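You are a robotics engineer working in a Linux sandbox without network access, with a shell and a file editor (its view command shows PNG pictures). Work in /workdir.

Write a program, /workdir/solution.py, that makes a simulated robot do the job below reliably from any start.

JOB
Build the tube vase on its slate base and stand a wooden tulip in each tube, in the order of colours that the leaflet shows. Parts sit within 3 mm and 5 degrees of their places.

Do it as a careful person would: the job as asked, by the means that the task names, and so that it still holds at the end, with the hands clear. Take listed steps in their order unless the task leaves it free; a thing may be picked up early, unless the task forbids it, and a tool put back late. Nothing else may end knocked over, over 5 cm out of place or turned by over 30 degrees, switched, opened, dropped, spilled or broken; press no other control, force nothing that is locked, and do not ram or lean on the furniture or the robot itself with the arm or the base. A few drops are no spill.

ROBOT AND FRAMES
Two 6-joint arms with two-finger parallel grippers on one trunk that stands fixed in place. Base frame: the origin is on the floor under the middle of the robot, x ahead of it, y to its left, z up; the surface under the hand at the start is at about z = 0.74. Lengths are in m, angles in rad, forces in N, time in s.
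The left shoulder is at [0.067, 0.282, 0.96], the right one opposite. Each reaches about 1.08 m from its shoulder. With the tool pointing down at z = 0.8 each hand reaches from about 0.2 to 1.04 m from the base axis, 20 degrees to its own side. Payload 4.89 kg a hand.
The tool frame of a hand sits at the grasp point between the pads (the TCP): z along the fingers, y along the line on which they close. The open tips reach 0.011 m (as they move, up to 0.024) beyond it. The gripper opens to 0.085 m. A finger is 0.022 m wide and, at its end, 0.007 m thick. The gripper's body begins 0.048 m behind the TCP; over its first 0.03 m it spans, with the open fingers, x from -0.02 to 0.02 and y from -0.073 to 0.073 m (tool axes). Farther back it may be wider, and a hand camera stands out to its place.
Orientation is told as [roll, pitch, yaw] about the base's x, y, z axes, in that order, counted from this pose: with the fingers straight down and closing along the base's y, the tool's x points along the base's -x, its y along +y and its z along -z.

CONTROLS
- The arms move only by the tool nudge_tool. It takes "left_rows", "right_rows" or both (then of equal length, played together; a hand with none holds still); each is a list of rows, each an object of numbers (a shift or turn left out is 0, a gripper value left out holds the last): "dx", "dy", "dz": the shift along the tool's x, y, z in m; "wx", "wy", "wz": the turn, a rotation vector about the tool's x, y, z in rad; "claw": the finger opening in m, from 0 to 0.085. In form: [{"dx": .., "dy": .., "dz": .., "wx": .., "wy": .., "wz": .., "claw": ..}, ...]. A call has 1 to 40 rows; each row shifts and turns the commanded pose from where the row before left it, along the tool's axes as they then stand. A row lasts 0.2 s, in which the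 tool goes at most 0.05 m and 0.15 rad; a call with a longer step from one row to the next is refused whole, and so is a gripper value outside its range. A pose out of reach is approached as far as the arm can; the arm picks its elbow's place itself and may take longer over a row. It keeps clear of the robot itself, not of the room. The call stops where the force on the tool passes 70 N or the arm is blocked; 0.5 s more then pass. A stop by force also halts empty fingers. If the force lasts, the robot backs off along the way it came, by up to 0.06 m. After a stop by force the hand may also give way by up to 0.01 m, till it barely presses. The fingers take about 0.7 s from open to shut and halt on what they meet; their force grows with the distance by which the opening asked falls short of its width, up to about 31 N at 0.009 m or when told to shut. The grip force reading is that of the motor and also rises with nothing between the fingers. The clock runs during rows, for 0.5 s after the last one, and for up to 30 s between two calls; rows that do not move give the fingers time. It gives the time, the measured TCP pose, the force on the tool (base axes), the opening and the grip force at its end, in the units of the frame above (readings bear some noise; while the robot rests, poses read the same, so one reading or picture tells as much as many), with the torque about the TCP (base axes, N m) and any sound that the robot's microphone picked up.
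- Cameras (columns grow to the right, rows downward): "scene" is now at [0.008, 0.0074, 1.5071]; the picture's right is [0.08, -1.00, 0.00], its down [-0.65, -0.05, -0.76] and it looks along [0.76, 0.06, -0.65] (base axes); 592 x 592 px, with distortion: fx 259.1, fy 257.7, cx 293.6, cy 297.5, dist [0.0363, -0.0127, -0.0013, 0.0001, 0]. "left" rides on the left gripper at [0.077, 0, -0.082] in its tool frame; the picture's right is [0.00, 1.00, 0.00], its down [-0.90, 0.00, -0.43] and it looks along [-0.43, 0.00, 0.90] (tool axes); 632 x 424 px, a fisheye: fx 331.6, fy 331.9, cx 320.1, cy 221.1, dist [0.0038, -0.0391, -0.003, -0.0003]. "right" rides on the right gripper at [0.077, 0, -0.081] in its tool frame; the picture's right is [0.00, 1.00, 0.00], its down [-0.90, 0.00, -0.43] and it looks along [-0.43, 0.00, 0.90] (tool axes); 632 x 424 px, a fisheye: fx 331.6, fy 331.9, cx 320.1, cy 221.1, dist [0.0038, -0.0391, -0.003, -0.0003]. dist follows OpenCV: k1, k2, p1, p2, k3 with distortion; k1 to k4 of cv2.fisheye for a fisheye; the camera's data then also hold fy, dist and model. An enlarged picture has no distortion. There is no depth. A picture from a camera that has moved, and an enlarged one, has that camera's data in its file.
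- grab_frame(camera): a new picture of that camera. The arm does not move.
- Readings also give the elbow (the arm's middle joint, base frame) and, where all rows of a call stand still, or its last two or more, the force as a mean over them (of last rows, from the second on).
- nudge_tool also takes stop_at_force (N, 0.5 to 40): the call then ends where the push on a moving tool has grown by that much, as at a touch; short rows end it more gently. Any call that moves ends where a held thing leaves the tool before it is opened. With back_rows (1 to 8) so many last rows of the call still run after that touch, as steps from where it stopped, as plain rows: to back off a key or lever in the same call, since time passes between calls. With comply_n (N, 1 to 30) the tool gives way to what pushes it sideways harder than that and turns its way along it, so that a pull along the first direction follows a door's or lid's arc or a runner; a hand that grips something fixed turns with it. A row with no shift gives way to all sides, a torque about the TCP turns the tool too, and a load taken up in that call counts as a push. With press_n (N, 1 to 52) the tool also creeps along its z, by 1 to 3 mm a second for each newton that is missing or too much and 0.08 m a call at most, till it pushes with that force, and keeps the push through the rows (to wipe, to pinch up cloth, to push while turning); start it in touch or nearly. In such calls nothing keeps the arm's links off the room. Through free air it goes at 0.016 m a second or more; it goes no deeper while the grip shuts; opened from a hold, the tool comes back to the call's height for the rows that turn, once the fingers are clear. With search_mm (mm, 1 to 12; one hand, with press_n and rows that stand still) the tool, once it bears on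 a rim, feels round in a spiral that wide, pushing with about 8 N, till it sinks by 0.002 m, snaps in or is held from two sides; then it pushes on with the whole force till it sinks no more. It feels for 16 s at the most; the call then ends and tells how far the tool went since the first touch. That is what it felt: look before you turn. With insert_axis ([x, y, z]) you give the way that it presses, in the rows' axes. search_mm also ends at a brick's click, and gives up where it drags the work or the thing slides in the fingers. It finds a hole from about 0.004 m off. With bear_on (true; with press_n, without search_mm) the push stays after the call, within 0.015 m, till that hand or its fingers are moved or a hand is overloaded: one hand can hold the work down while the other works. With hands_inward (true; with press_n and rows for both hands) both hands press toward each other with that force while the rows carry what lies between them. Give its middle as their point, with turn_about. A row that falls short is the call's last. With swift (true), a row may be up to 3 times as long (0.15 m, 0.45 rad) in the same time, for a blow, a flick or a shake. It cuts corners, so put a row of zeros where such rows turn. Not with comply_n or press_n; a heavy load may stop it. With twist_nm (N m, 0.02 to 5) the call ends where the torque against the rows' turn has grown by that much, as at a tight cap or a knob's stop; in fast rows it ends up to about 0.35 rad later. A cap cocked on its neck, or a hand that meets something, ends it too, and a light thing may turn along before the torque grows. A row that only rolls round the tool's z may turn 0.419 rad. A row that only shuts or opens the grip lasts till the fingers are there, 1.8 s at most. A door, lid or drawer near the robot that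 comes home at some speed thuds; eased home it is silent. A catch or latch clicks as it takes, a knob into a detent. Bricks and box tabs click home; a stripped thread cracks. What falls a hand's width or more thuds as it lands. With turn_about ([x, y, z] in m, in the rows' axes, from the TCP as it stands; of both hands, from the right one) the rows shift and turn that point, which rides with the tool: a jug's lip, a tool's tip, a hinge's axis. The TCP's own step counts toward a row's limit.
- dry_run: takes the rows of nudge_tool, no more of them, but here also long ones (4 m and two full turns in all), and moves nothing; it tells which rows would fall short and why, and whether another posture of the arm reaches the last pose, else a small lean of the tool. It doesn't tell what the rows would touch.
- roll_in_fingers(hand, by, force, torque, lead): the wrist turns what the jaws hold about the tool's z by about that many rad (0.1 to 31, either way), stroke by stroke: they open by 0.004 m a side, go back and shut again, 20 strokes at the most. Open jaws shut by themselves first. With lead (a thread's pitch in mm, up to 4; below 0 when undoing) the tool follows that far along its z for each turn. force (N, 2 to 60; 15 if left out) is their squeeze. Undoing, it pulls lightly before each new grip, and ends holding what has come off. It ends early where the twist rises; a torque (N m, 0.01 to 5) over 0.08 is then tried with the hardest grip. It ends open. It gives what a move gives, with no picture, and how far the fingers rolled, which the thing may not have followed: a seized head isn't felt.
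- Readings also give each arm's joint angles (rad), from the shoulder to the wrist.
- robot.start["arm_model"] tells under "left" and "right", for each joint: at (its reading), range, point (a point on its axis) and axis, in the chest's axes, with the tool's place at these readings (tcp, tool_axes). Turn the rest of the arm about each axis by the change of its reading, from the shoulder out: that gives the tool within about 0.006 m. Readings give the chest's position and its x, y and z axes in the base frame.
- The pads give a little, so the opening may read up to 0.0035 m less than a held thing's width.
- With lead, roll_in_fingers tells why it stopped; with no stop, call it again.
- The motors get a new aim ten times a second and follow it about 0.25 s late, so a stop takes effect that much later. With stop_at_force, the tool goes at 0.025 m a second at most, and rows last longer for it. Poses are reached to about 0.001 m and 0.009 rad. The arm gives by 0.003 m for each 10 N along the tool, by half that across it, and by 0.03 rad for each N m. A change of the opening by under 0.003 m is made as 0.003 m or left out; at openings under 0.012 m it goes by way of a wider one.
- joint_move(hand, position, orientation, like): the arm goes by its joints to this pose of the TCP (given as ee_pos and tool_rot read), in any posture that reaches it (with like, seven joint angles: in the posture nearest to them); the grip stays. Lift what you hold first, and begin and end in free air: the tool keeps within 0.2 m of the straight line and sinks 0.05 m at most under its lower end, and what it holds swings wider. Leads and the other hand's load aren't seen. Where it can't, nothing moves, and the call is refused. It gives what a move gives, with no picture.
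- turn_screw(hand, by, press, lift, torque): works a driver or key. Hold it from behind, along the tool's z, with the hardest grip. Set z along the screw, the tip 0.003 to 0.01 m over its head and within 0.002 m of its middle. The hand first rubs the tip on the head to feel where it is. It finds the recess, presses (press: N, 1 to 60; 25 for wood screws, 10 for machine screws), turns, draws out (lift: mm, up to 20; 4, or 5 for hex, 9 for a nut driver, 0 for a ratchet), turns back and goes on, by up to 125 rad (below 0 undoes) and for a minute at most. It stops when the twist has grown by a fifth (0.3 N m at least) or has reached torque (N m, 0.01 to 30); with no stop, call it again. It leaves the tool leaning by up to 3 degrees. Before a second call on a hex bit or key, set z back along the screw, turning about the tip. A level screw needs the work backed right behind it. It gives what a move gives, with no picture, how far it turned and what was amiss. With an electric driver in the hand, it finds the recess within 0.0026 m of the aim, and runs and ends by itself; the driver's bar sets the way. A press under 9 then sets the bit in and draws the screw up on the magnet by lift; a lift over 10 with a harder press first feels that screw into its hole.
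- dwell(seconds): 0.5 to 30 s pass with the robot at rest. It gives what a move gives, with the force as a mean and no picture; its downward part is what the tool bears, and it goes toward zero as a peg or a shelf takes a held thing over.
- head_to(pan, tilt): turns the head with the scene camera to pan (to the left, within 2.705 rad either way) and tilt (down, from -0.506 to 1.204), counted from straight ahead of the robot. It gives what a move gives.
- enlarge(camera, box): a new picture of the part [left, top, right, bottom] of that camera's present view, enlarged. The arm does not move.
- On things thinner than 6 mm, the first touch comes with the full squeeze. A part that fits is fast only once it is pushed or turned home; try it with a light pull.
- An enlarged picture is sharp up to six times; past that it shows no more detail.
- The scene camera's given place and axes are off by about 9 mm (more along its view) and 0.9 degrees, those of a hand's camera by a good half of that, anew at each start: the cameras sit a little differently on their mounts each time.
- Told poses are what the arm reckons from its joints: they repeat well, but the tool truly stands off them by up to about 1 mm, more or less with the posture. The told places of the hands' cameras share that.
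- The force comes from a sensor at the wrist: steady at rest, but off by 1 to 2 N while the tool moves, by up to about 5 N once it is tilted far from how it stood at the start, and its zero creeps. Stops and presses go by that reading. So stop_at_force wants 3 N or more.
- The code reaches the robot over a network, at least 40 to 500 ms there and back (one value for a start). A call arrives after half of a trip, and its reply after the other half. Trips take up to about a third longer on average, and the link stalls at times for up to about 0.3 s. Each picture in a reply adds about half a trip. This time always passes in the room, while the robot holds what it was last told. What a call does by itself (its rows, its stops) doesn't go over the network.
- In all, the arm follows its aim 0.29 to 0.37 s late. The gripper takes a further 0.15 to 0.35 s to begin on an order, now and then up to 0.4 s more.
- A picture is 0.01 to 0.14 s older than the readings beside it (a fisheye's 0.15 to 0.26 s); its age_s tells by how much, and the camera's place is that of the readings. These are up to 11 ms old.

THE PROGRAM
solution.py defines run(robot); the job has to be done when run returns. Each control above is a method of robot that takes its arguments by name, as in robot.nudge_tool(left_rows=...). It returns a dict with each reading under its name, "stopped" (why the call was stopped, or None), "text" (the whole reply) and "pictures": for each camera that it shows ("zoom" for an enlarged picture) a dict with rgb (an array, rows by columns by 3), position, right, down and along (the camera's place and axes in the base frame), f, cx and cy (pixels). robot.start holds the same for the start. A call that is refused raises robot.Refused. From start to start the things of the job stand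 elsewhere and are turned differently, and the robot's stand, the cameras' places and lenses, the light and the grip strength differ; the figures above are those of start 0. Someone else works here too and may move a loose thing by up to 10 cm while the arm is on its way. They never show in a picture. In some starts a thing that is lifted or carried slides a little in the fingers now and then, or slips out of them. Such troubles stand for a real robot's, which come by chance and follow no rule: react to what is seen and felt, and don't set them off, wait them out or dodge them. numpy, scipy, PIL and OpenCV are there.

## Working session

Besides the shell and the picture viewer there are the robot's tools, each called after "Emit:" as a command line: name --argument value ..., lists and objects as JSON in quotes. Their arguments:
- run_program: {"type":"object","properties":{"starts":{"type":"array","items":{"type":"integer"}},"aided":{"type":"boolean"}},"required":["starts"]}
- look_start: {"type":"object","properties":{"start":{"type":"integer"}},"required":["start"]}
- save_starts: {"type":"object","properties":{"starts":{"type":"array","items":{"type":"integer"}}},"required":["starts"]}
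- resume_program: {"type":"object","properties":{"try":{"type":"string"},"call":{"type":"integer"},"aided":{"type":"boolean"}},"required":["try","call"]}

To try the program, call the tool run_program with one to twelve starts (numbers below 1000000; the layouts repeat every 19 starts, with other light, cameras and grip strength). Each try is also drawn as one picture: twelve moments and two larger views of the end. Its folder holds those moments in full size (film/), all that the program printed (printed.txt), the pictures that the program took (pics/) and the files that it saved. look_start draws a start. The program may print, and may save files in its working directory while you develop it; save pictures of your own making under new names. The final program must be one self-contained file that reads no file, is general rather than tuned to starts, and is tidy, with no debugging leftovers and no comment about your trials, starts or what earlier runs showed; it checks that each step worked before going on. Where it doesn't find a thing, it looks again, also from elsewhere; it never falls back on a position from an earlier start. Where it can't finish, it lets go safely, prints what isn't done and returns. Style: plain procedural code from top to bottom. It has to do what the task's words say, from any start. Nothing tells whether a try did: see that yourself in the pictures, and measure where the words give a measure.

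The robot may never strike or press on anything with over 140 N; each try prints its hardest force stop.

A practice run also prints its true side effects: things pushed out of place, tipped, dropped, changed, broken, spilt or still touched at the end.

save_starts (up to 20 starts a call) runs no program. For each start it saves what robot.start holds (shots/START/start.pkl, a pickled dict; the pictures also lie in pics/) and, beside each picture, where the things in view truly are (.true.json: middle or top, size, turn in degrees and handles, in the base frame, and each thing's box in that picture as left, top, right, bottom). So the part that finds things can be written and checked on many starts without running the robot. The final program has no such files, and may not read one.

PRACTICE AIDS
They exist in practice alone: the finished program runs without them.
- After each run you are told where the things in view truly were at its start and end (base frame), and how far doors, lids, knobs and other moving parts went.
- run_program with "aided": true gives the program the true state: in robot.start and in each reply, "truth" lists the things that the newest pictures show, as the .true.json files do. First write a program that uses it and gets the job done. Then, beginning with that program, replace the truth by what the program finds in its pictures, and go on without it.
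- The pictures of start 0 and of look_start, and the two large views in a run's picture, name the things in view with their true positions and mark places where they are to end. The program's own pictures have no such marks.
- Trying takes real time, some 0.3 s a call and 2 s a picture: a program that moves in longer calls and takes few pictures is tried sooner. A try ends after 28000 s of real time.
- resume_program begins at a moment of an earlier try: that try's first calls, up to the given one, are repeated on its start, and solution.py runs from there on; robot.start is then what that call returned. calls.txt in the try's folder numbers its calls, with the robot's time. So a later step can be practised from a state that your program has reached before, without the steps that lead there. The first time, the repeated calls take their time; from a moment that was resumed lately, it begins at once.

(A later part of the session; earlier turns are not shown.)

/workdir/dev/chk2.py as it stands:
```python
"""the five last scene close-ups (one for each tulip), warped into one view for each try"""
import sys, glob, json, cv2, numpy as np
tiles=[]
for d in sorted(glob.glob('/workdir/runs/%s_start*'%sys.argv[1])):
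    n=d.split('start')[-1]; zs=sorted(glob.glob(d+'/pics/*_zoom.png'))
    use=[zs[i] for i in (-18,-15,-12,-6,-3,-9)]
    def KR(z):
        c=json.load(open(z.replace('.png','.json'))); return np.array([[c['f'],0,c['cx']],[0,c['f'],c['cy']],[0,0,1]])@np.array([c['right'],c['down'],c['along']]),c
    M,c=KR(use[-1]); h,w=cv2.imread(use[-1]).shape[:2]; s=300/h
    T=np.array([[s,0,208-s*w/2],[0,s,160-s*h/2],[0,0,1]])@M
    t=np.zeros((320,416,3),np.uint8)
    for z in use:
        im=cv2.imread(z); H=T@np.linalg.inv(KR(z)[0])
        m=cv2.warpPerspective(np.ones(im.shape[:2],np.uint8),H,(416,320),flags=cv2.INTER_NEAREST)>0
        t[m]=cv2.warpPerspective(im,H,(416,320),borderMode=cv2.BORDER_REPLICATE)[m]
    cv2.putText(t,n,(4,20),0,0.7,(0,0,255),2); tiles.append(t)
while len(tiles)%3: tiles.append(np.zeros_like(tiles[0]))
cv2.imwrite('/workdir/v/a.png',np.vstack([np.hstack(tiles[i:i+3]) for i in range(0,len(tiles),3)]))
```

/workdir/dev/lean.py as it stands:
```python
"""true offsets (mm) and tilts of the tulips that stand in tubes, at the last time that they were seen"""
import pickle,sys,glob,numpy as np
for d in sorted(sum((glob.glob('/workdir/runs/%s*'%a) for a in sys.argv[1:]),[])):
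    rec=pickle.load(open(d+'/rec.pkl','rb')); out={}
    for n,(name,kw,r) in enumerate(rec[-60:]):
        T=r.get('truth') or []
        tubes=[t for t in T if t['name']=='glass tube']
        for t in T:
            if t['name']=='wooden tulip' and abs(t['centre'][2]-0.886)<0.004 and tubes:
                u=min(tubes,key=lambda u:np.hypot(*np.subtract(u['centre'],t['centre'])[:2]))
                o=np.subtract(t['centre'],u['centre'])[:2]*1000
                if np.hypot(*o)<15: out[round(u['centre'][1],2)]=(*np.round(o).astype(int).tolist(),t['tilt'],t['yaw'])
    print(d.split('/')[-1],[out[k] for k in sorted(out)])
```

```bash
cd /workdir; python dev/lean.py 049; for r in runs/049_*; do echo $r; grep "RESULT\|TROUBLE\|Error" $r/log.txt | cut -c1-200; done
```

```text
049_start159 [(-1, 3, 3, -89.0), (0, 4, 3, -100.0), (3, 2, 4, -126.0), (2, -4, 3, -89.0), (4, -4, 3, -98.0)]
049_start160 [(3, 3, 2, -92.0), (0, -5, 2, -104.0), (5, 0, 2, -125.0), (-3, 2, 3, -66.0), (0, -1, 0, -106.0)]
049_start161 [(3, -4, 3, -85.0), (3, -5, 2, -93.0), (4, -2, 3, -119.0), (2, -5, 2, -94.0), (-1, -6, 2, -109.0)]
049_start162 [(0, -5, 3, -97.0), (-5, 0, 2, -96.0), (3, -4, 3, -121.0), (-4, 2, 2, -65.0), (-5, -1, 2, -110.0)]
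049_start163 [(4, -4, 3, -81.0), (0, -5, 3, -106.0), (-2, -5, 3, -132.0), (-2, -5, 3, -81.0), (4, -1, 2, -109.0)]
049_start164 [(4, -1, 3, -82.0), (2, -5, 3, -95.0), (3, -4, 3, -118.0), (-4, 1, 3, -72.0), (-4, -4, 3, -137.0)]
049_start165 [(1, -5, 2, -89.0), (0, 4, 3, -107.0), (1, 4, 4, -130.0), (-1, -1, 0, -70.0), (0, 4, 4, -107.0)]
049_start166 [(1, 4, 2, -80.0), (-4, 2, 3, -106.0), (-2, -5, 2, -118.0), (3, -5, 2, -14.0), (4, -3, 3, -109.0)]
runs/049_start159
#192 TROUBLE the narrow rail is no longer where it was
#552 RESULT tulip 4 [[-5.331 48.58 998.8] [0.2762 -1.464 1.597]] E(1.0 1.5 1.2 tilt 3)
#625 RESULT tulip 3 [[19.89 51.03 998.5] [0.3912 -1.272 2.067]] E(0.9 1.2 1.5 tilt 3)
#699 RESULT tulip 5 [[16.7 62.78 997.9] [0.6974 -2.744 1.743]] E(1.8 1.0 1.1 tilt 4)
#778 RESULT tulip 2 [[33.89 -2.455 999.4] [3.041 -2.99 2.132]] E(0.7 1.1 1.5 tilt 3)
#815 RESULT tulip 2 [[28.2 -14.3 999.5] [2.106 -2.827 2.204]] E(1.2 1.7 1.6 tilt 2)
#846 RESULT tulip 2 [[31.5 -33.33 998.9] [1.728 1.048 2.168]] E(1.1 2.2 1.5 tilt 3)
#925 RESULT tulip 1 [[47.96 -12.79 998.8] [1.862 -2.238 0.9214]] E(1.5 1.4 0.2 tilt 3)
runs/049_start160
#485 RESULT tulip 2 [[15.57 39.19 999.1] [1.171 -1.02 1.581]] E(1.0 1.5 0.3 tilt 2)
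#558 RESULT tulip 1 [[6.459 -33.08 999.4] [-0.0308 -0.6785 1.423]] E(0.3 1.5 1.2 tilt 2)
#632 RESULT tulip 3 [[26.14 3.114 999.7] [1.885 0.0422 1.851]] E(-0.4 1.4 0.7 tilt 2)
#707 RESULT tulip 4 [[-35.1 32.38 998.9] [1.512 -0.4797 1.238]] E(-0.5 2.4 0.1 tilt 3)
#784 RESULT tulip 5 [[-1.775 0.4175 1000] [1.101 0.6127 0.2802]] E(0.6 2.4 0.3 tilt 0)
runs/049_start161
#194 TROUBLE the left hand was stopped: stopped in row 5 (left hand): the held thing left the tool; the commanded pose is now the measured one
#579 RESULT tulip 2 [[49.42 -27.72 998.4] [1.02 -0.3333 -0.6309]] E(2.4 1.4 -1.4 tilt 3)
#652 RESULT tulip 5 [[20.03 -21.4 999.6] [1.655 -1.21 1.507]] E(0.9 1.5 1.0 tilt 2)
#727 RESULT tulip 1 [[32.89 22.24 999.2] [-2.391 1.933 0.3169]] E(1.9 1.8 -1.1 tilt 3)
#760 RESULT tulip 1 [[49.99 -15.24 998.6] [-0.6952 0.9762 1.199]] E(1.4 1.9 0.7 tilt 3)
#832 RESULT tulip 4 [[22.47 -21.71 999.5] [0.8864 -1.722 1.399]] E(0.8 1.2 1.0 tilt 2)
#900 RESULT tulip 3 [[3.077 83.61 996.5] [4.178 -8.64 -0.7442]] E(2.5 -0.6 -2.5 tilt 3)
#937 RESULT tulip 3 [[-0.426 -36.15 999.3] [0.9922 -0.0366 1.829]] E(0.6 2.3 1.5 tilt 2)
runs/049_start162
#492 RESULT tulip 4 [[3.712 -37.62 999.3] [1.676 -1.001 1.711]] E(0.1 -0.2 0.7 tilt 3)
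#565 RESULT tulip 2 [[-43.88 7.481 999] [1.082 -1.957 0.5246]] E(1.2 0.2 -0.5 tilt 2)
#638 RESULT tulip 5 [[36.51 -22.56 999.1] [0.7798 -0.0725 2.136]] E(1.1 0.5 1.1 tilt 3)
#717 RESULT tulip 1 [[-27.07 28.37 999.2] [0.0346 -1.262 0.7162]] E(-0.2 0.1 -1.3 tilt 2)
#786 RESULT tulip 3 [[-30.36 -1.33 999.5] [-0.156 0.4142 1.124]] E(0.9 0.7 -0.8 tilt 2)
runs/049_start163
#117 TROUBLE the first upright cannot be brought to its place as it is held
#565 RESULT tulip 4 [[14.64 -40.18 999.1] [1.088 0.3076 1.288]] E(1.2 2.7 -0.4 tilt 3)
#638 RESULT tulip 2 [[8.544 -53.13 998.6] [-1.302 1.384 2.224]] E(1.6 2.5 0.5 tilt 3)
#707 RESULT tulip 5 [[-13.58 -39.12 999.1] [0.2037 -0.9637 1.022]] E(1.7 1.5 -0.5 tilt 3)
#780 RESULT tulip 1 [[-18.46 -35.04 999.2] [-0.9607 -0.2857 -0.569]] E(0.5 2.4 -2.0 tilt 3)
#854 RESULT tulip 3 [[41.83 -8.296 999.1] [-1.322 0.3442 0.6626]] E(1.6 1.9 -0.7 tilt 2)
runs/049_start164
#496 RESULT tulip 4 [[37.67 -11.34 999.2] [-0.007 -0.1887 1.203]] E(1.7 1.8 -0.3 tilt 3)
#569 RESULT tulip 2 [[9.872 -39.44 999.2] [0.0426 -0.6958 1.128]] E(0.8 1.3 -0.3 tilt 3)
#648 RESULT tulip 5 [[29.65 -42.38 998.7] [-0.988 0.9163 0.531]] E(1.6 0.9 -0.9 tilt 3)
#722 RESULT tulip 1 [[-41.79 4.57 999.1] [-0.3617 0.3724 0.744]] E(0.7 1.4 -0.5 tilt 3)
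#743 TROUBLE the tulip 3 does not lie in the fingers as it should
#836 RESULT tulip 3 [[-22.09 -43.68 998.8] [-0.1714 0.533 0.0373]] E(1.4 0.4 -1.0 tilt 3)
runs/049_start165
#486 RESULT tulip 5 [[2.339 -30.11 999.5] [0.925 -0.8355 0.5552]] E(-1.3 2.4 1.2 tilt 2)
#557 RESULT tulip 2 [[2.469 53.51 998.6] [0.3372 -1.146 0.9433]] E(0.1 3.1 1.5 tilt 3)
#632 RESULT tulip 4 [[33.37 62.06 997.5] [-0.7374 -2.145 1.294]] E(1.1 3.1 1.7 tilt 4)
#705 RESULT tulip 1 [[0.5284 -1.251 1000] [-0.2896 1.426 -0.0001]] E(-0.1 3.7 0.8 tilt 0)
#784 RESULT tulip 3 [[20.49 11.37 999.7] [5.385 -5.657 0.9804]] E(1.6 1.2 1.7 tilt 3)
#815 RESULT tulip 3 [[34.03 58.23 997.7] [0.1627 -1.768 1.591]] E(0.9 2.9 2.0 tilt 4)
runs/049_start166
#239 TROUBLE the right hand was stopped: stopped in row 5 (right hand): the held thing left the tool; the commanded pose is now the measured one
#365 TROUBLE the tube 5 does not lie in the fingers as it should
#435 TROUBLE the tube 5 had slid down to the very tips of the fingers
#496 TROUBLE the tube 2 does not lie in the fingers as it should
#776 RESULT tulip 3 [[-4.015 -34.31 999.4] [3.675 -2.045 0.8967]] E(0.7 1.2 0.7 tilt 2)
#807 RESULT tulip 3 [[14.14 30.96 999.4] [1.289 -0.4735 0.6691]] E(1.1 0.9 -0.5 tilt 2)
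#882 RESULT tulip 4 [[-32.47 34.07 998.9] [1.226 0.2314 -0.1409]] E(-0.1 2.3 -0.5 tilt 3)
#957 RESULT tulip 1 [[-22.07 -37.25 999.1] [0.5691 0.1682 0.3179]] E(0.1 2.5 -0.0 tilt 2)
#982 TROUBLE the tulip 2 does not lie in the fingers as it should
#1099 RESULT tulip 2 [[-21.33 -34.13 999.2] [-1.445 5.483 0.4512]] E(-1.2 0.7 -0.6 tilt 2)
#1134 RESULT tulip 2 [[22.54 -68.57 997.4] [-1.886 3.549 1.189]] E(-0.5 1.3 0.9 tilt 2)
#1169 RESULT tulip 2 [[15.03 -34.87 999.3] [0.6763 -0.7806 2.228]] E(-0.9 1.1 2.2 tilt 2)
#1240 RESULT tulip 5 [[42.54 -14.87 999] [0.4785 -1.24 1.565]] E(1.1 1.3 1.4 tilt 3)
```

```bash
cd /workdir; python dev/chk2.py 049; cat dev/lean.py
```

```text
"""true offsets (mm) and tilts of the tulips that stand in tubes, at the last time that they were seen"""
import pickle,sys,glob,numpy as np
for d in sorted(sum((glob.glob('/workdir/runs/%s*'%a) for a in sys.argv[1:]),[])):
    rec=pickle.load(open(d+'/rec.pkl','rb')); out={}
    for n,(name,kw,r) in enumerate(rec[-60:]):
        T=r.get('truth') or []
        tubes=[t for t in T if t['name']=='glass tube']
        for t in T:
            if t['name']=='wooden tulip' and abs(t['centre'][2]-0.886)<0.004 and tubes:
                u=min(tubes,key=lambda u:np.hypot(*np.subtract(u['centre'],t['centre'])[:2]))
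                o=np.subtract(t['centre'],u['centre'])[:2]*1000
                if np.hypot(*o)<15: out[round(u['centre'][1],2)]=(*np.round(o).astype(int).tolist(),t['tilt'],t['yaw'])
    print(d.split('/')[-1],[out[k] for k in sorted(out)])
```

View /workdir/v/a.png

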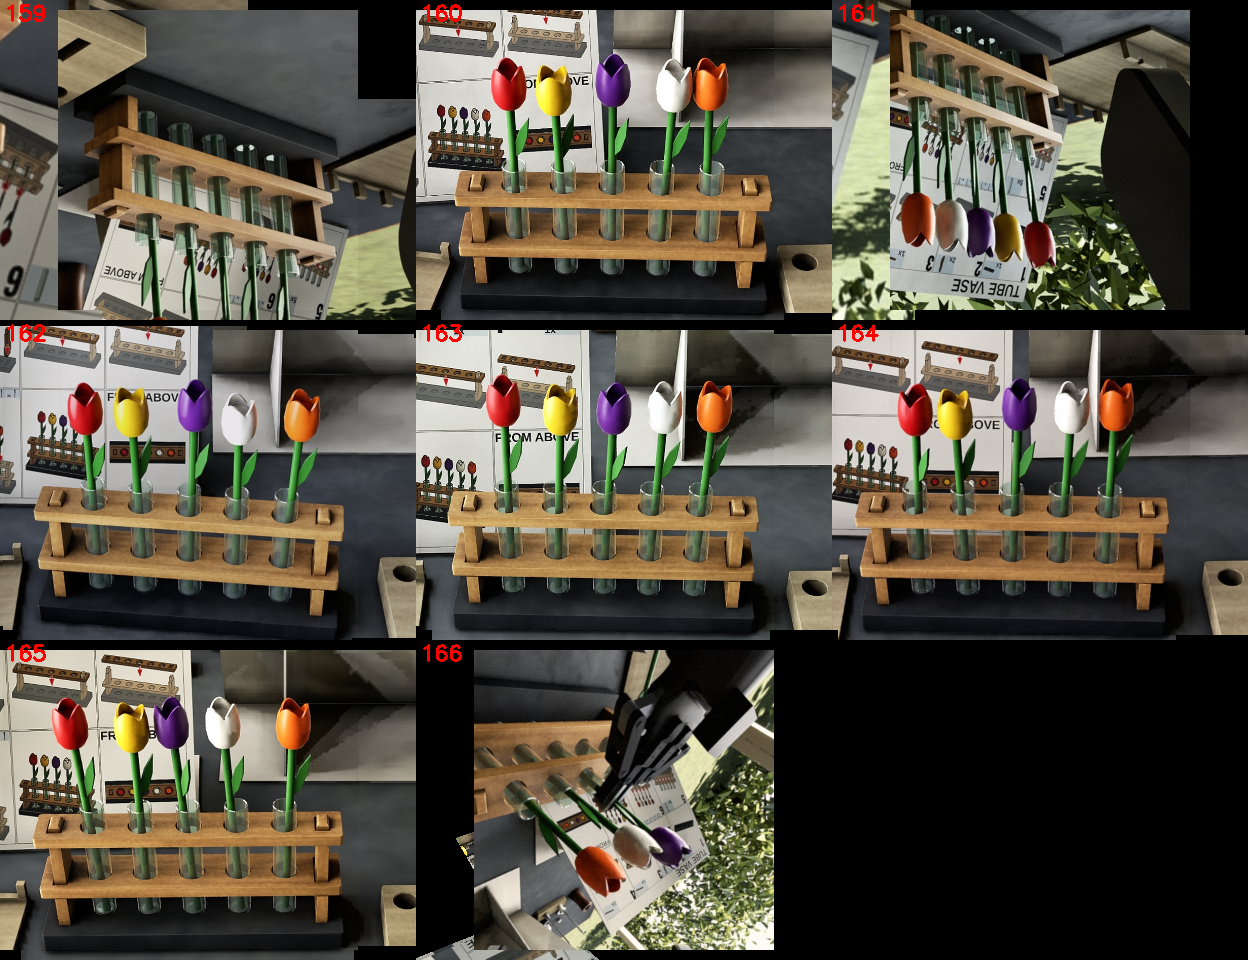

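```bash
cd /workdir; for r in runs/049_start160 runs/049_start165 runs/049_start163; do echo $r; grep "head g\|hang\| set \|RESULT" $r/log.txt | cut -c1-230; done
```

```text
runs/049_start160
#455 head grip ((0.0009411 left ([-0.3477 -0.6074 0] -0.5201)))
#466 head gap 0.0324 38.3 [0.6 1.3 1.2] [-0.4811 -1.034 -0.4691]
#470 hang [-0.3026 0.9824 0.0037 3.709 -12.13 -0.0391] [[-10.68 3.438 999.9] [1.065 -0.2953 60.41]] E(-0.4 1.9 0.3 tilt 1)
#476 hang [-0.274 0.1244 0.0001 -0.8289 0.4906 -0.0003] [[0.5707 1.061 1000] [-0.31 0.5494 60.25]] E(-0.4 2.4 0.1 tilt 0)
#480 set [[0.5791 1.055 1000] [-0.0852 -1.083 0.5505]] [1.1 1.9 -0.3] False
#485 RESULT tulip 2 [[15.57 39.19 999.1] [1.171 -1.02 1.581]] E(1.0 1.5 0.3 tilt 2)
#527 head grip ((0.07532 left ([-0.699 -0.0349 0] -1.521)))
#538 head gap 0.0324 39.2 [0.7 0.1 1.1] [-0.2577 -0.1291 -0.3452]
#542 hang [-0.3872 -0.3192 -0.0057 10.97 -17.17 0.0828] [[-10.91 -3.301 999.9] [1.463 0.4866 60.04]] E(-0.2 2.4 -0.1 tilt 1)
#548 hang [0.3424 0.1475 0.0001 -0.4979 -0.5152 0.0001] [[3.401 2.378 1000] [-0.0268 -0.8508 60.85]] E(0.0 1.8 0.7 tilt 0)
#553 set [[0.6784 7.179 1000] [0.5226 -0.9749 0.6809]] [-0.4 0 3.5] False
#558 RESULT tulip 1 [[6.459 -33.08 999.4] [-0.0308 -0.6785 1.423]] E(0.3 1.5 1.2 tilt 2)
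#595 head grip ((0.03255 left ([-0.5965 -0.366 0] -1.021)))
#606 head gap 0.0316 39.1 [0.3 0.7 0.4] [-0.2442 -0.3328 0.0703]
#610 hang [0.8517 -0.9059 -0.0005 7.192 -5.673 0.0158] [[-3.349 -7.897 1000] [0.9863 0.1688 60.27]] E(0.0 2.2 0.2 tilt 0)
#616 hang [-0.0611 0.1699 0.0016 -0.5373 0.5568 0.0002] [[4.931 -2.361 1000] [-1.015 0.3605 58.97]] E(0.1 2.1 -0.1 tilt 0)
#621 set [[4.463 8.087 1000] [-0.7016 -2.681 1.042]] [0.8 0.8 -0.3] False
#623 set [[3.836 -0.6877 1000] [-1.543 -0.7537 0.0793]] [0.1 1.3 1.4] False
#625 set [[-4.646 -0.2711 1000] [1.254 0.196 0.4205]] [0.6 1 2] False
#627 set [[-5.928 -1.066 1000] [1.304 0.5469 0.3224]] [0.5 1.2 2.3] False
#632 RESULT tulip 3 [[26.14 3.114 999.7] [1.885 0.0422 1.851]] E(-0.4 1.4 0.7 tilt 2)
#674 head grip ((0.1075 left ([-0.699 -0.0346 0] -1.521)))
#685 head gap 0.032 38 [-0.6 0.3 0] [-0.5086 -0.4199 -0.671]
#689 hang [0.1312 -0.1915 0.0008 5.002 3.111 -0.0091] [[2.879 -1.904 1000] [-1.038 0.1819 59.71]] E(-0.4 2.7 -0.3 tilt 0)
#695 hang [0.1068 0.2443 -0 0.7407 0.274 -0.0002] [[-0.3165 3.121 1000] [-0.5816 -0.3524 60.86]] E(-0.3 1.8 -0.2 tilt 0)
#700 set [[-0.2445 2.124 1000] [-0.2543 -2.12 0.455]] [0.2 0.6 0.6] False
#702 set [[-0.2893 3.124 1000] [0.7285 -0.2374 0.5646]] [-0.5 0.6 0.2] False
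#707 RESULT tulip 4 [[-35.1 32.38 998.9] [1.512 -0.4797 1.238]] E(-0.5 2.4 0.1 tilt 3)
#749 head grip ((0.1702 left ([-0.6991 -0.0342 0] -1.522)))
#760 head gap 0.0324 38.5 [0 0 0] [-0.7528 0.4386 0.5097]
#764 hang [0.3288 -0.0943 -0.0002 -3.14 -14.54 -0.0285] [[-10.06 -5.545 999.9] [2.198 1.897 59.92]] E(-0.3 1.9 -0.1 tilt 1)
#770 hang [-0.569 -0.1604 0.0037 0.2102 -6.519 0.0065] [[-2.165 -2.561 1000] [-0.348 0.0346 59.92]] E(0.1 2.5 -0.1 tilt 0)
#775 set [[4.09 5.024 1000] [-1.54 -1.529 0.5638]] [-0.1 0.2 0.9] False
#777 set [[3.911 7.016 1000] [-0.3033 -1.767 0.5772]] [-0.2 -0.2 3] False
#779 set [[-4.645 -0.7406 1000] [1.084 0.0274 0.2297]] [-0.1 0.4 2.9] False
#784 RESULT tulip 5 [[-1.775 0.4175 1000] [1.101 0.6127 0.2802]] E(0.6 2.4 0.3 tilt 0)
runs/049_start165
#453 head grip ((8.049e-07 left ([-0.324 -0.6204 0] -0.4814)))
#464 head gap 0.0324 36 [-0.1 2.1 4.5] [-0.236 -1.32 -1.271]
#468 hang [0.4452 0.7539 0.0027 -4.995 12.9 -0.0473] [[5.883 2.849 1000] [-1.079 -1.2 59.61]] E(-0.9 3.1 1.3 tilt 0)
#474 hang [-0.1112 -0.261 0.0029 -0.3316 -1.359 0.0111] [[2.038 2.804 1000] [-1.015 -1.639 60.12]] E(-1.3 2.6 0.9 tilt 0)
#479 set [[-6.767 3.419 1000] [1.535 -0.4384 0.4674]] [-0.6 2.2 5.6] False
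#481 set [[-0.5893 4.251 1000] [-0.2728 -0.2827 0.5354]] [0.1 2 6.4] False
#486 RESULT tulip 5 [[2.339 -30.11 999.5] [0.925 -0.8355 0.5552]] E(-1.3 2.4 1.2 tilt 2)
#526 head grip ((0.04543 left ([-0.5819 -0.3889 0] -0.9816)))
#537 head gap 0.0324 35.6 [1.1 2 4.6] [0.1764 0.1122 -0.3799]
#541 hang [0.0076 0.8118 -0.0012 4.205 -4.026 0.0029] [[-4.04 -4.101 1000] [0.7982 1.561 59.26]] E(-0.1 3.6 1.0 tilt 0)
#547 hang [-0.1315 0.1493 0.0001 0.2063 -0.0826 0.001] [[-4.122 -4.308 1000] [0.7813 1.555 60.16]] E(-0.2 3.6 0.9 tilt 0)
#552 set [[-0.907 -2.235 1000] [-0.5854 -0.2191 0.6587]] [0.9 1.7 6.2] False
#557 RESULT tulip 2 [[2.469 53.51 998.6] [0.3372 -1.146 0.9433]] E(0.1 3.1 1.5 tilt 3)
#599 head grip ((0.3255 left ([-0.6971 -0.0625 0] -1.481)))
#610 head gap 0.0316 34.7 [1.4 1.5 3.9] [-0.4451 1.253 0.7589]
#614 hang [0.1241 1.041 0.004 0.2048 12.22 -0.0017] [[5.82 -7.558 1000] [-2.198 3.42 60.64]] E(0.3 4.9 0.4 tilt 0)
#620 hang [0.2383 0.2895 0.0009 0.8993 -1.204 -0.0018] [[5.556 0.5778 1000] [-0.9178 -0.6268 59.6]] E(0.6 4.9 0.3 tilt 0)
#625 set [[-3.592 0.0445 1000] [1.787 -0.7068 0.5021]] [1.5 1.8 3.5] False
#627 set [[-3.652 1.043 1000] [1.018 -0.0251 -0.0901]] [1.1 1.4 4] False
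#632 RESULT tulip 4 [[33.37 62.06 997.5] [-0.7374 -2.145 1.294]] E(1.1 3.1 1.7 tilt 4)
#674 head grip ((0.2638 left ([-0.6598 -0.2337 0] -1.23)))
#685 head gap 0.0316 35 [1.3 2.1 4.1] [0.1345 0.2443 0.2287]
#689 hang [0.652 0.3901 -0.0019 -4.399 8.158 0.005] [[7.884 -2.018 1000] [-0.9235 1.279 60.31]] E(0.2 3.4 1.1 tilt 0)
#695 hang [-0.62 -0.0282 0.0016 -0.2291 -0.0318 -0] [[-1.088 -1.489 1000] [-0.2167 -0.1269 59.84]] E(-0.2 3.1 0.6 tilt 0)
#700 set [[3.807 -4.101 1000] [-0.1333 1.159 0.9084]] [1.6 2 3.9] False
#705 RESULT tulip 1 [[0.5284 -1.251 1000] [-0.2896 1.426 -0.0001]] E(-0.1 3.7 0.8 tilt 0)
#747 head grip ((0.09729 left ([-0.66 -0.2332 0] -1.231)))
#758 head gap 0.0324 36.1 [1.9 1.4 4.3] [-0.4644 -0.1411 0.2644]
#762 hang [0.2426 0.5364 -0.0003 -2.226 -19.96 -0.0768] [[-16.29 3.394 999.9] [2.935 -0.3319 59.56]] E(-0.5 3.4 0.3 tilt 1)
#768 hang [-0.0246 -0.2377 0.0001 0.0601 0.0538 0.0003] [[1.757 5.364 1000] [0.2808 -0.9709 60.01]] E(0.1 3.0 0.7 tilt 0)
#773 set [[1.757 5.364 1000] [0.1622 -1.771 0.7053]] [1.1 1.7 4.2] False
#775 set [[2.57 -3.878 1000] [-0.8721 1.509 0.5568]] [1.7 1.3 3.8] False
#777 set [[1.757 5.364 1000] [-0.8282 -1.252 0.3053]] [1.6 1.9 6.1] False
#779 set [[-7.433 -0.9756 1000] [2.109 0.4063 0.4931]] [1.4 1.5 6.3] False
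#784 RESULT tulip 3 [[20.49 11.37 999.7] [5.385 -5.657 0.9804]] E(1.6 1.2 1.7 tilt 3)
#784 head grip ((0.1692 left ([-0.6972 -0.0627 0] -1.481)))
#795 head gap 0.0324 36.3 [2.1 1.7 3.9] [0.2331 0.2888 0.0881]
#799 hang [-0.1389 1.48 0.0055 3.84 -8.815 0.0169] [[-5.349 -8.562 999.9] [1.753 3.926 59.92]] E(0.6 5.2 0.6 tilt 0)
#805 hang [-0.0589 -0.0837 0.003 -1.981 -0.0304 -0.0067] [[3.336 0.0958 1000] [-0.2726 -0.2572 60.56]] E(0.7 5.1 0.3 tilt 0)
#810 set [[3.257 1.093 1000] [-0.8577 -0.4801 0.2701]] [1.5 1.3 4.3] False
#815 RESULT tulip 3 [[34.03 58.23 997.7] [0.1627 -1.768 1.591]] E(0.9 2.9 2.0 tilt 4)
runs/049_start163
#532 head grip ((0.0002539 left ([-0.3577 -0.6016 0] -0.5365)))
#543 head gap 0.0324 22.5 [-2 -0.6 0.3] [-0.4765 -0.069 -0.4101]
#547 hang [1.12 0.2011 0.0014 -0.3009 2.387 -0.002] [[-1.31 -1.986 1000] [1.191 0.1323 59]] E(1.5 2.4 -1.6 tilt 0)
#553 hang [0.131 -0.0794 0.0017 -0.1959 0.3117 -0.0001] [[-0.999 -1.789 1000] [0.2279 0.6725 60.3]] E(1.6 2.0 -1.3 tilt 0)
#558 set [[-1.014 -1.782 1000] [1.325 0.35 0.6]] [-2.2 -1.3 0.9] False
#560 set [[-1.875 -1.312 1000] [0.5518 0.2661 0.7075]] [-1.4 -0.6 3.6] False
#565 RESULT tulip 4 [[14.64 -40.18 999.1] [1.088 0.3076 1.288]] E(1.2 2.7 -0.4 tilt 3)
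#607 head grip ((0.02269 left ([-0.6019 -0.357 0] -1.035)))
#618 head gap 0.032 22.6 [-1.6 0.3 2.1] [0.56 1.302 -0.2315]
#622 hang [1.211 -0.3914 -0.0005 -2.063 6.104 -0.0046] [[4.489 -1.109 1000] [0.8692 0.8274 59.61]] E(1.5 1.4 -1.9 tilt 0)
#628 hang [0.2203 -0.0131 0.0019 -1.816 -0.6846 0.0032] [[4.881 -0.9804 1000] [-0.885 0.1326 60.1]] E(1.8 1.8 -1.4 tilt 0)
#633 set [[0.7928 1.171 1000] [-0.3931 -0.4695 0.4297]] [-1 0.1 1.7] False
#638 RESULT tulip 2 [[8.544 -53.13 998.6] [-1.302 1.384 2.224]] E(1.6 2.5 0.5 tilt 3)
#676 head grip ((0.02487 left ([-0.602 -0.3569 0] -1.036)))
#687 head gap 0.0324 22.8 [-0.5 -0.1 2.6] [-0.191 0.1971 1.092]
#691 hang [1.577 -0.5294 0.0041 5.438 -6.263 0.0039] [[-1.745 -8.219 1000] [2.229 0.9873 61.23]] E(2.4 2.1 -1.2 tilt 0)
#697 hang [0.2324 -0.0673 0.0015 0.1896 0.3474 -0.0001] [[-1.879 0.8023 1000] [0.3776 -0.6647 59.79]] E(2.5 1.7 -0.6 tilt 0)
#702 set [[-1.879 0.8023 1000] [0.6839 -0.6644 0.4851]] [-1.2 -0.4 2.4] False
#707 RESULT tulip 5 [[-13.58 -39.12 999.1] [0.2037 -0.9637 1.022]] E(1.7 1.5 -0.5 tilt 3)
#749 head grip ((0.0569 left ([-0.6716 -0.1968 0] -1.286)))
#760 head gap 0.0324 23.3 [-0.5 0.8 3.1] [-0.1996 0.3434 0.6786]
#764 hang [0.6986 0.2048 0.0018 -5.114 -3.189 -0.0066] [[-5.354 6.71 1000] [1.399 -1.314 60.06]] E(0.6 1.4 -1.3 tilt 0)
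#770 hang [0.127 -0.0403 0.0008 1.431 0.8435 -0.0005] [[-3.796 -1.89 1000] [0.6597 0.0485 60.4]] E(1.1 1.7 -1.9 tilt 0)
#775 set [[5.471 -3.026 1000] [-0.9733 0.3928 0.0664]] [-0.7 0.3 2.6] False
#780 RESULT tulip 1 [[-18.46 -35.04 999.2] [-0.9607 -0.2857 -0.569]] E(0.5 2.4 -2.0 tilt 3)
#821 head grip ((0.06437 left ([-0.6716 -0.1967 0] -1.286)))
#832 head gap 0.0324 23.2 [-0.4 0.4 2.5] [-0.7063 0.8106 -0.1022]
#836 hang [1.067 -0.3976 -0.0005 -12.19 13.65 0.0644] [[12.74 9.867 999.9] [-2.537 -2.029 59.57]] E(0.7 2.0 -0.7 tilt 1)
#842 hang [-0.195 0.1255 0.0011 -3.008 -0.8452 -0.0013] [[-4.165 7.755 1000] [0.9905 -1.19 60.17]] E(1.2 1.5 -1.1 tilt 0)
#847 set [[4.354 6.254 1000] [-2.149 -1.688 0.4289]] [0.2 1.1 2.3] False
#849 set [[4.276 -1.118 1000] [-1.135 0.162 0.5763]] [-0.8 -0.2 4.5] False
#854 RESULT tulip 3 [[41.83 -8.296 999.1] [-1.322 0.3442 0.6626]] E(1.6 1.9 -0.7 tilt 2)
```

```bash
cd /workdir; cat dev/chk2.py; ls src_exp; ls dev
```

```text
"""the five last scene close-ups (one for each tulip), warped into one view for each try"""
import sys, glob, json, cv2, numpy as np
tiles=[]
for d in sorted(glob.glob('/workdir/runs/%s_start*'%sys.argv[1])):
    n=d.split('start')[-1]; zs=sorted(glob.glob(d+'/pics/*_zoom.png'))
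    use=[zs[i] for i in (-18,-15,-12,-6,-3,-9)]
    def KR(z):
        c=json.load(open(z.replace('.png','.json'))); return np.array([[c['f'],0,c['cx']],[0,c['f'],c['cy']],[0,0,1]])@np.array([c['right'],c['down'],c['along']]),c
    M,c=KR(use[-1]); h,w=cv2.imread(use[-1]).shape[:2]; s=300/h
    T=np.array([[s,0,208-s*w/2],[0,s,160-s*h/2],[0,0,1]])@M
    t=np.zeros((320,416,3),np.uint8)
    for z in use:
        im=cv2.imread(z); H=T@np.linalg.inv(KR(z)[0])
        m=cv2.warpPerspective(np.ones(im.shape[:2],np.uint8),H,(416,320),flags=cv2.INTER_NEAREST)>0
        t[m]=cv2.warpPerspective(im,H,(416,320),borderMode=cv2.BORDER_REPLICATE)[m]
    cv2.putText(t,n,(4,20),0,0.7,(0,0,255),2); tiles.append(t)
while len(tiles)%3: tiles.append(np.zeros_like(tiles[0]))
cv2.imwrite('/workdir/v/a.png',np.vstack([np.hstack(tiles[i:i+3]) for i in range(0,len(tiles),3)]))
10_head.py
20_shapes.py
30_vision.py
40_motion.py
50_survey.py
55_finders.py
57_seek.py
58_stock.py
60_plan.py
70_handle.py
75_upright.py
80_run.py
base0.py
build.sh
c1.py
c2.py
c3.py
c4.py
c5.py
c6.py
cal1.py
chk.py
chk2.py
craft.py
d1.py
d2.py
d3.py
d4.py
e1.py
e2.py
ed.py
ef.py
exp_upright.py
f1.py
f10.py
f2.py
f3.py
f4.py
f5.py
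f6.py
f7.py
f8.py
f9.py
fin.py
final_a.py
final_b.py
g1.py
g2.py
g3.py
g4.py
g5.py
g6.py
g7.py
g8.py
h1.py
h2.py
lean.py
lg.sh
load.py
log.py
m1.py
m2.py
m3.py
m4.py
m5.py
meas1.py
mk1.py
mk2.py
p.npy
p1.py
p2.py
p3.py
p4.py
r1.py
r2.py
rec.py
resume.sh
s1.py
s2.py
sheet.py
shots.py
show.py
show2.py
show3.py
strip.py
survey_only.sh
t1.py
t10.py
t11.py
t12.py
t2.py
t3.py
t4.py
t5.py
t6.py
t7.py
t8.py
t9.py
toppled.pkl
truthstate.py
u1.py
u2.py
u3.py
u4.py
u5.py
u6.py
u7.py
v1.py
v2.py
why.py
x1.py
x2.py
x3.py
x4.py
x5.py
x6.py
x7.py
y1.py
y2.py
y3.py
zs.py
```

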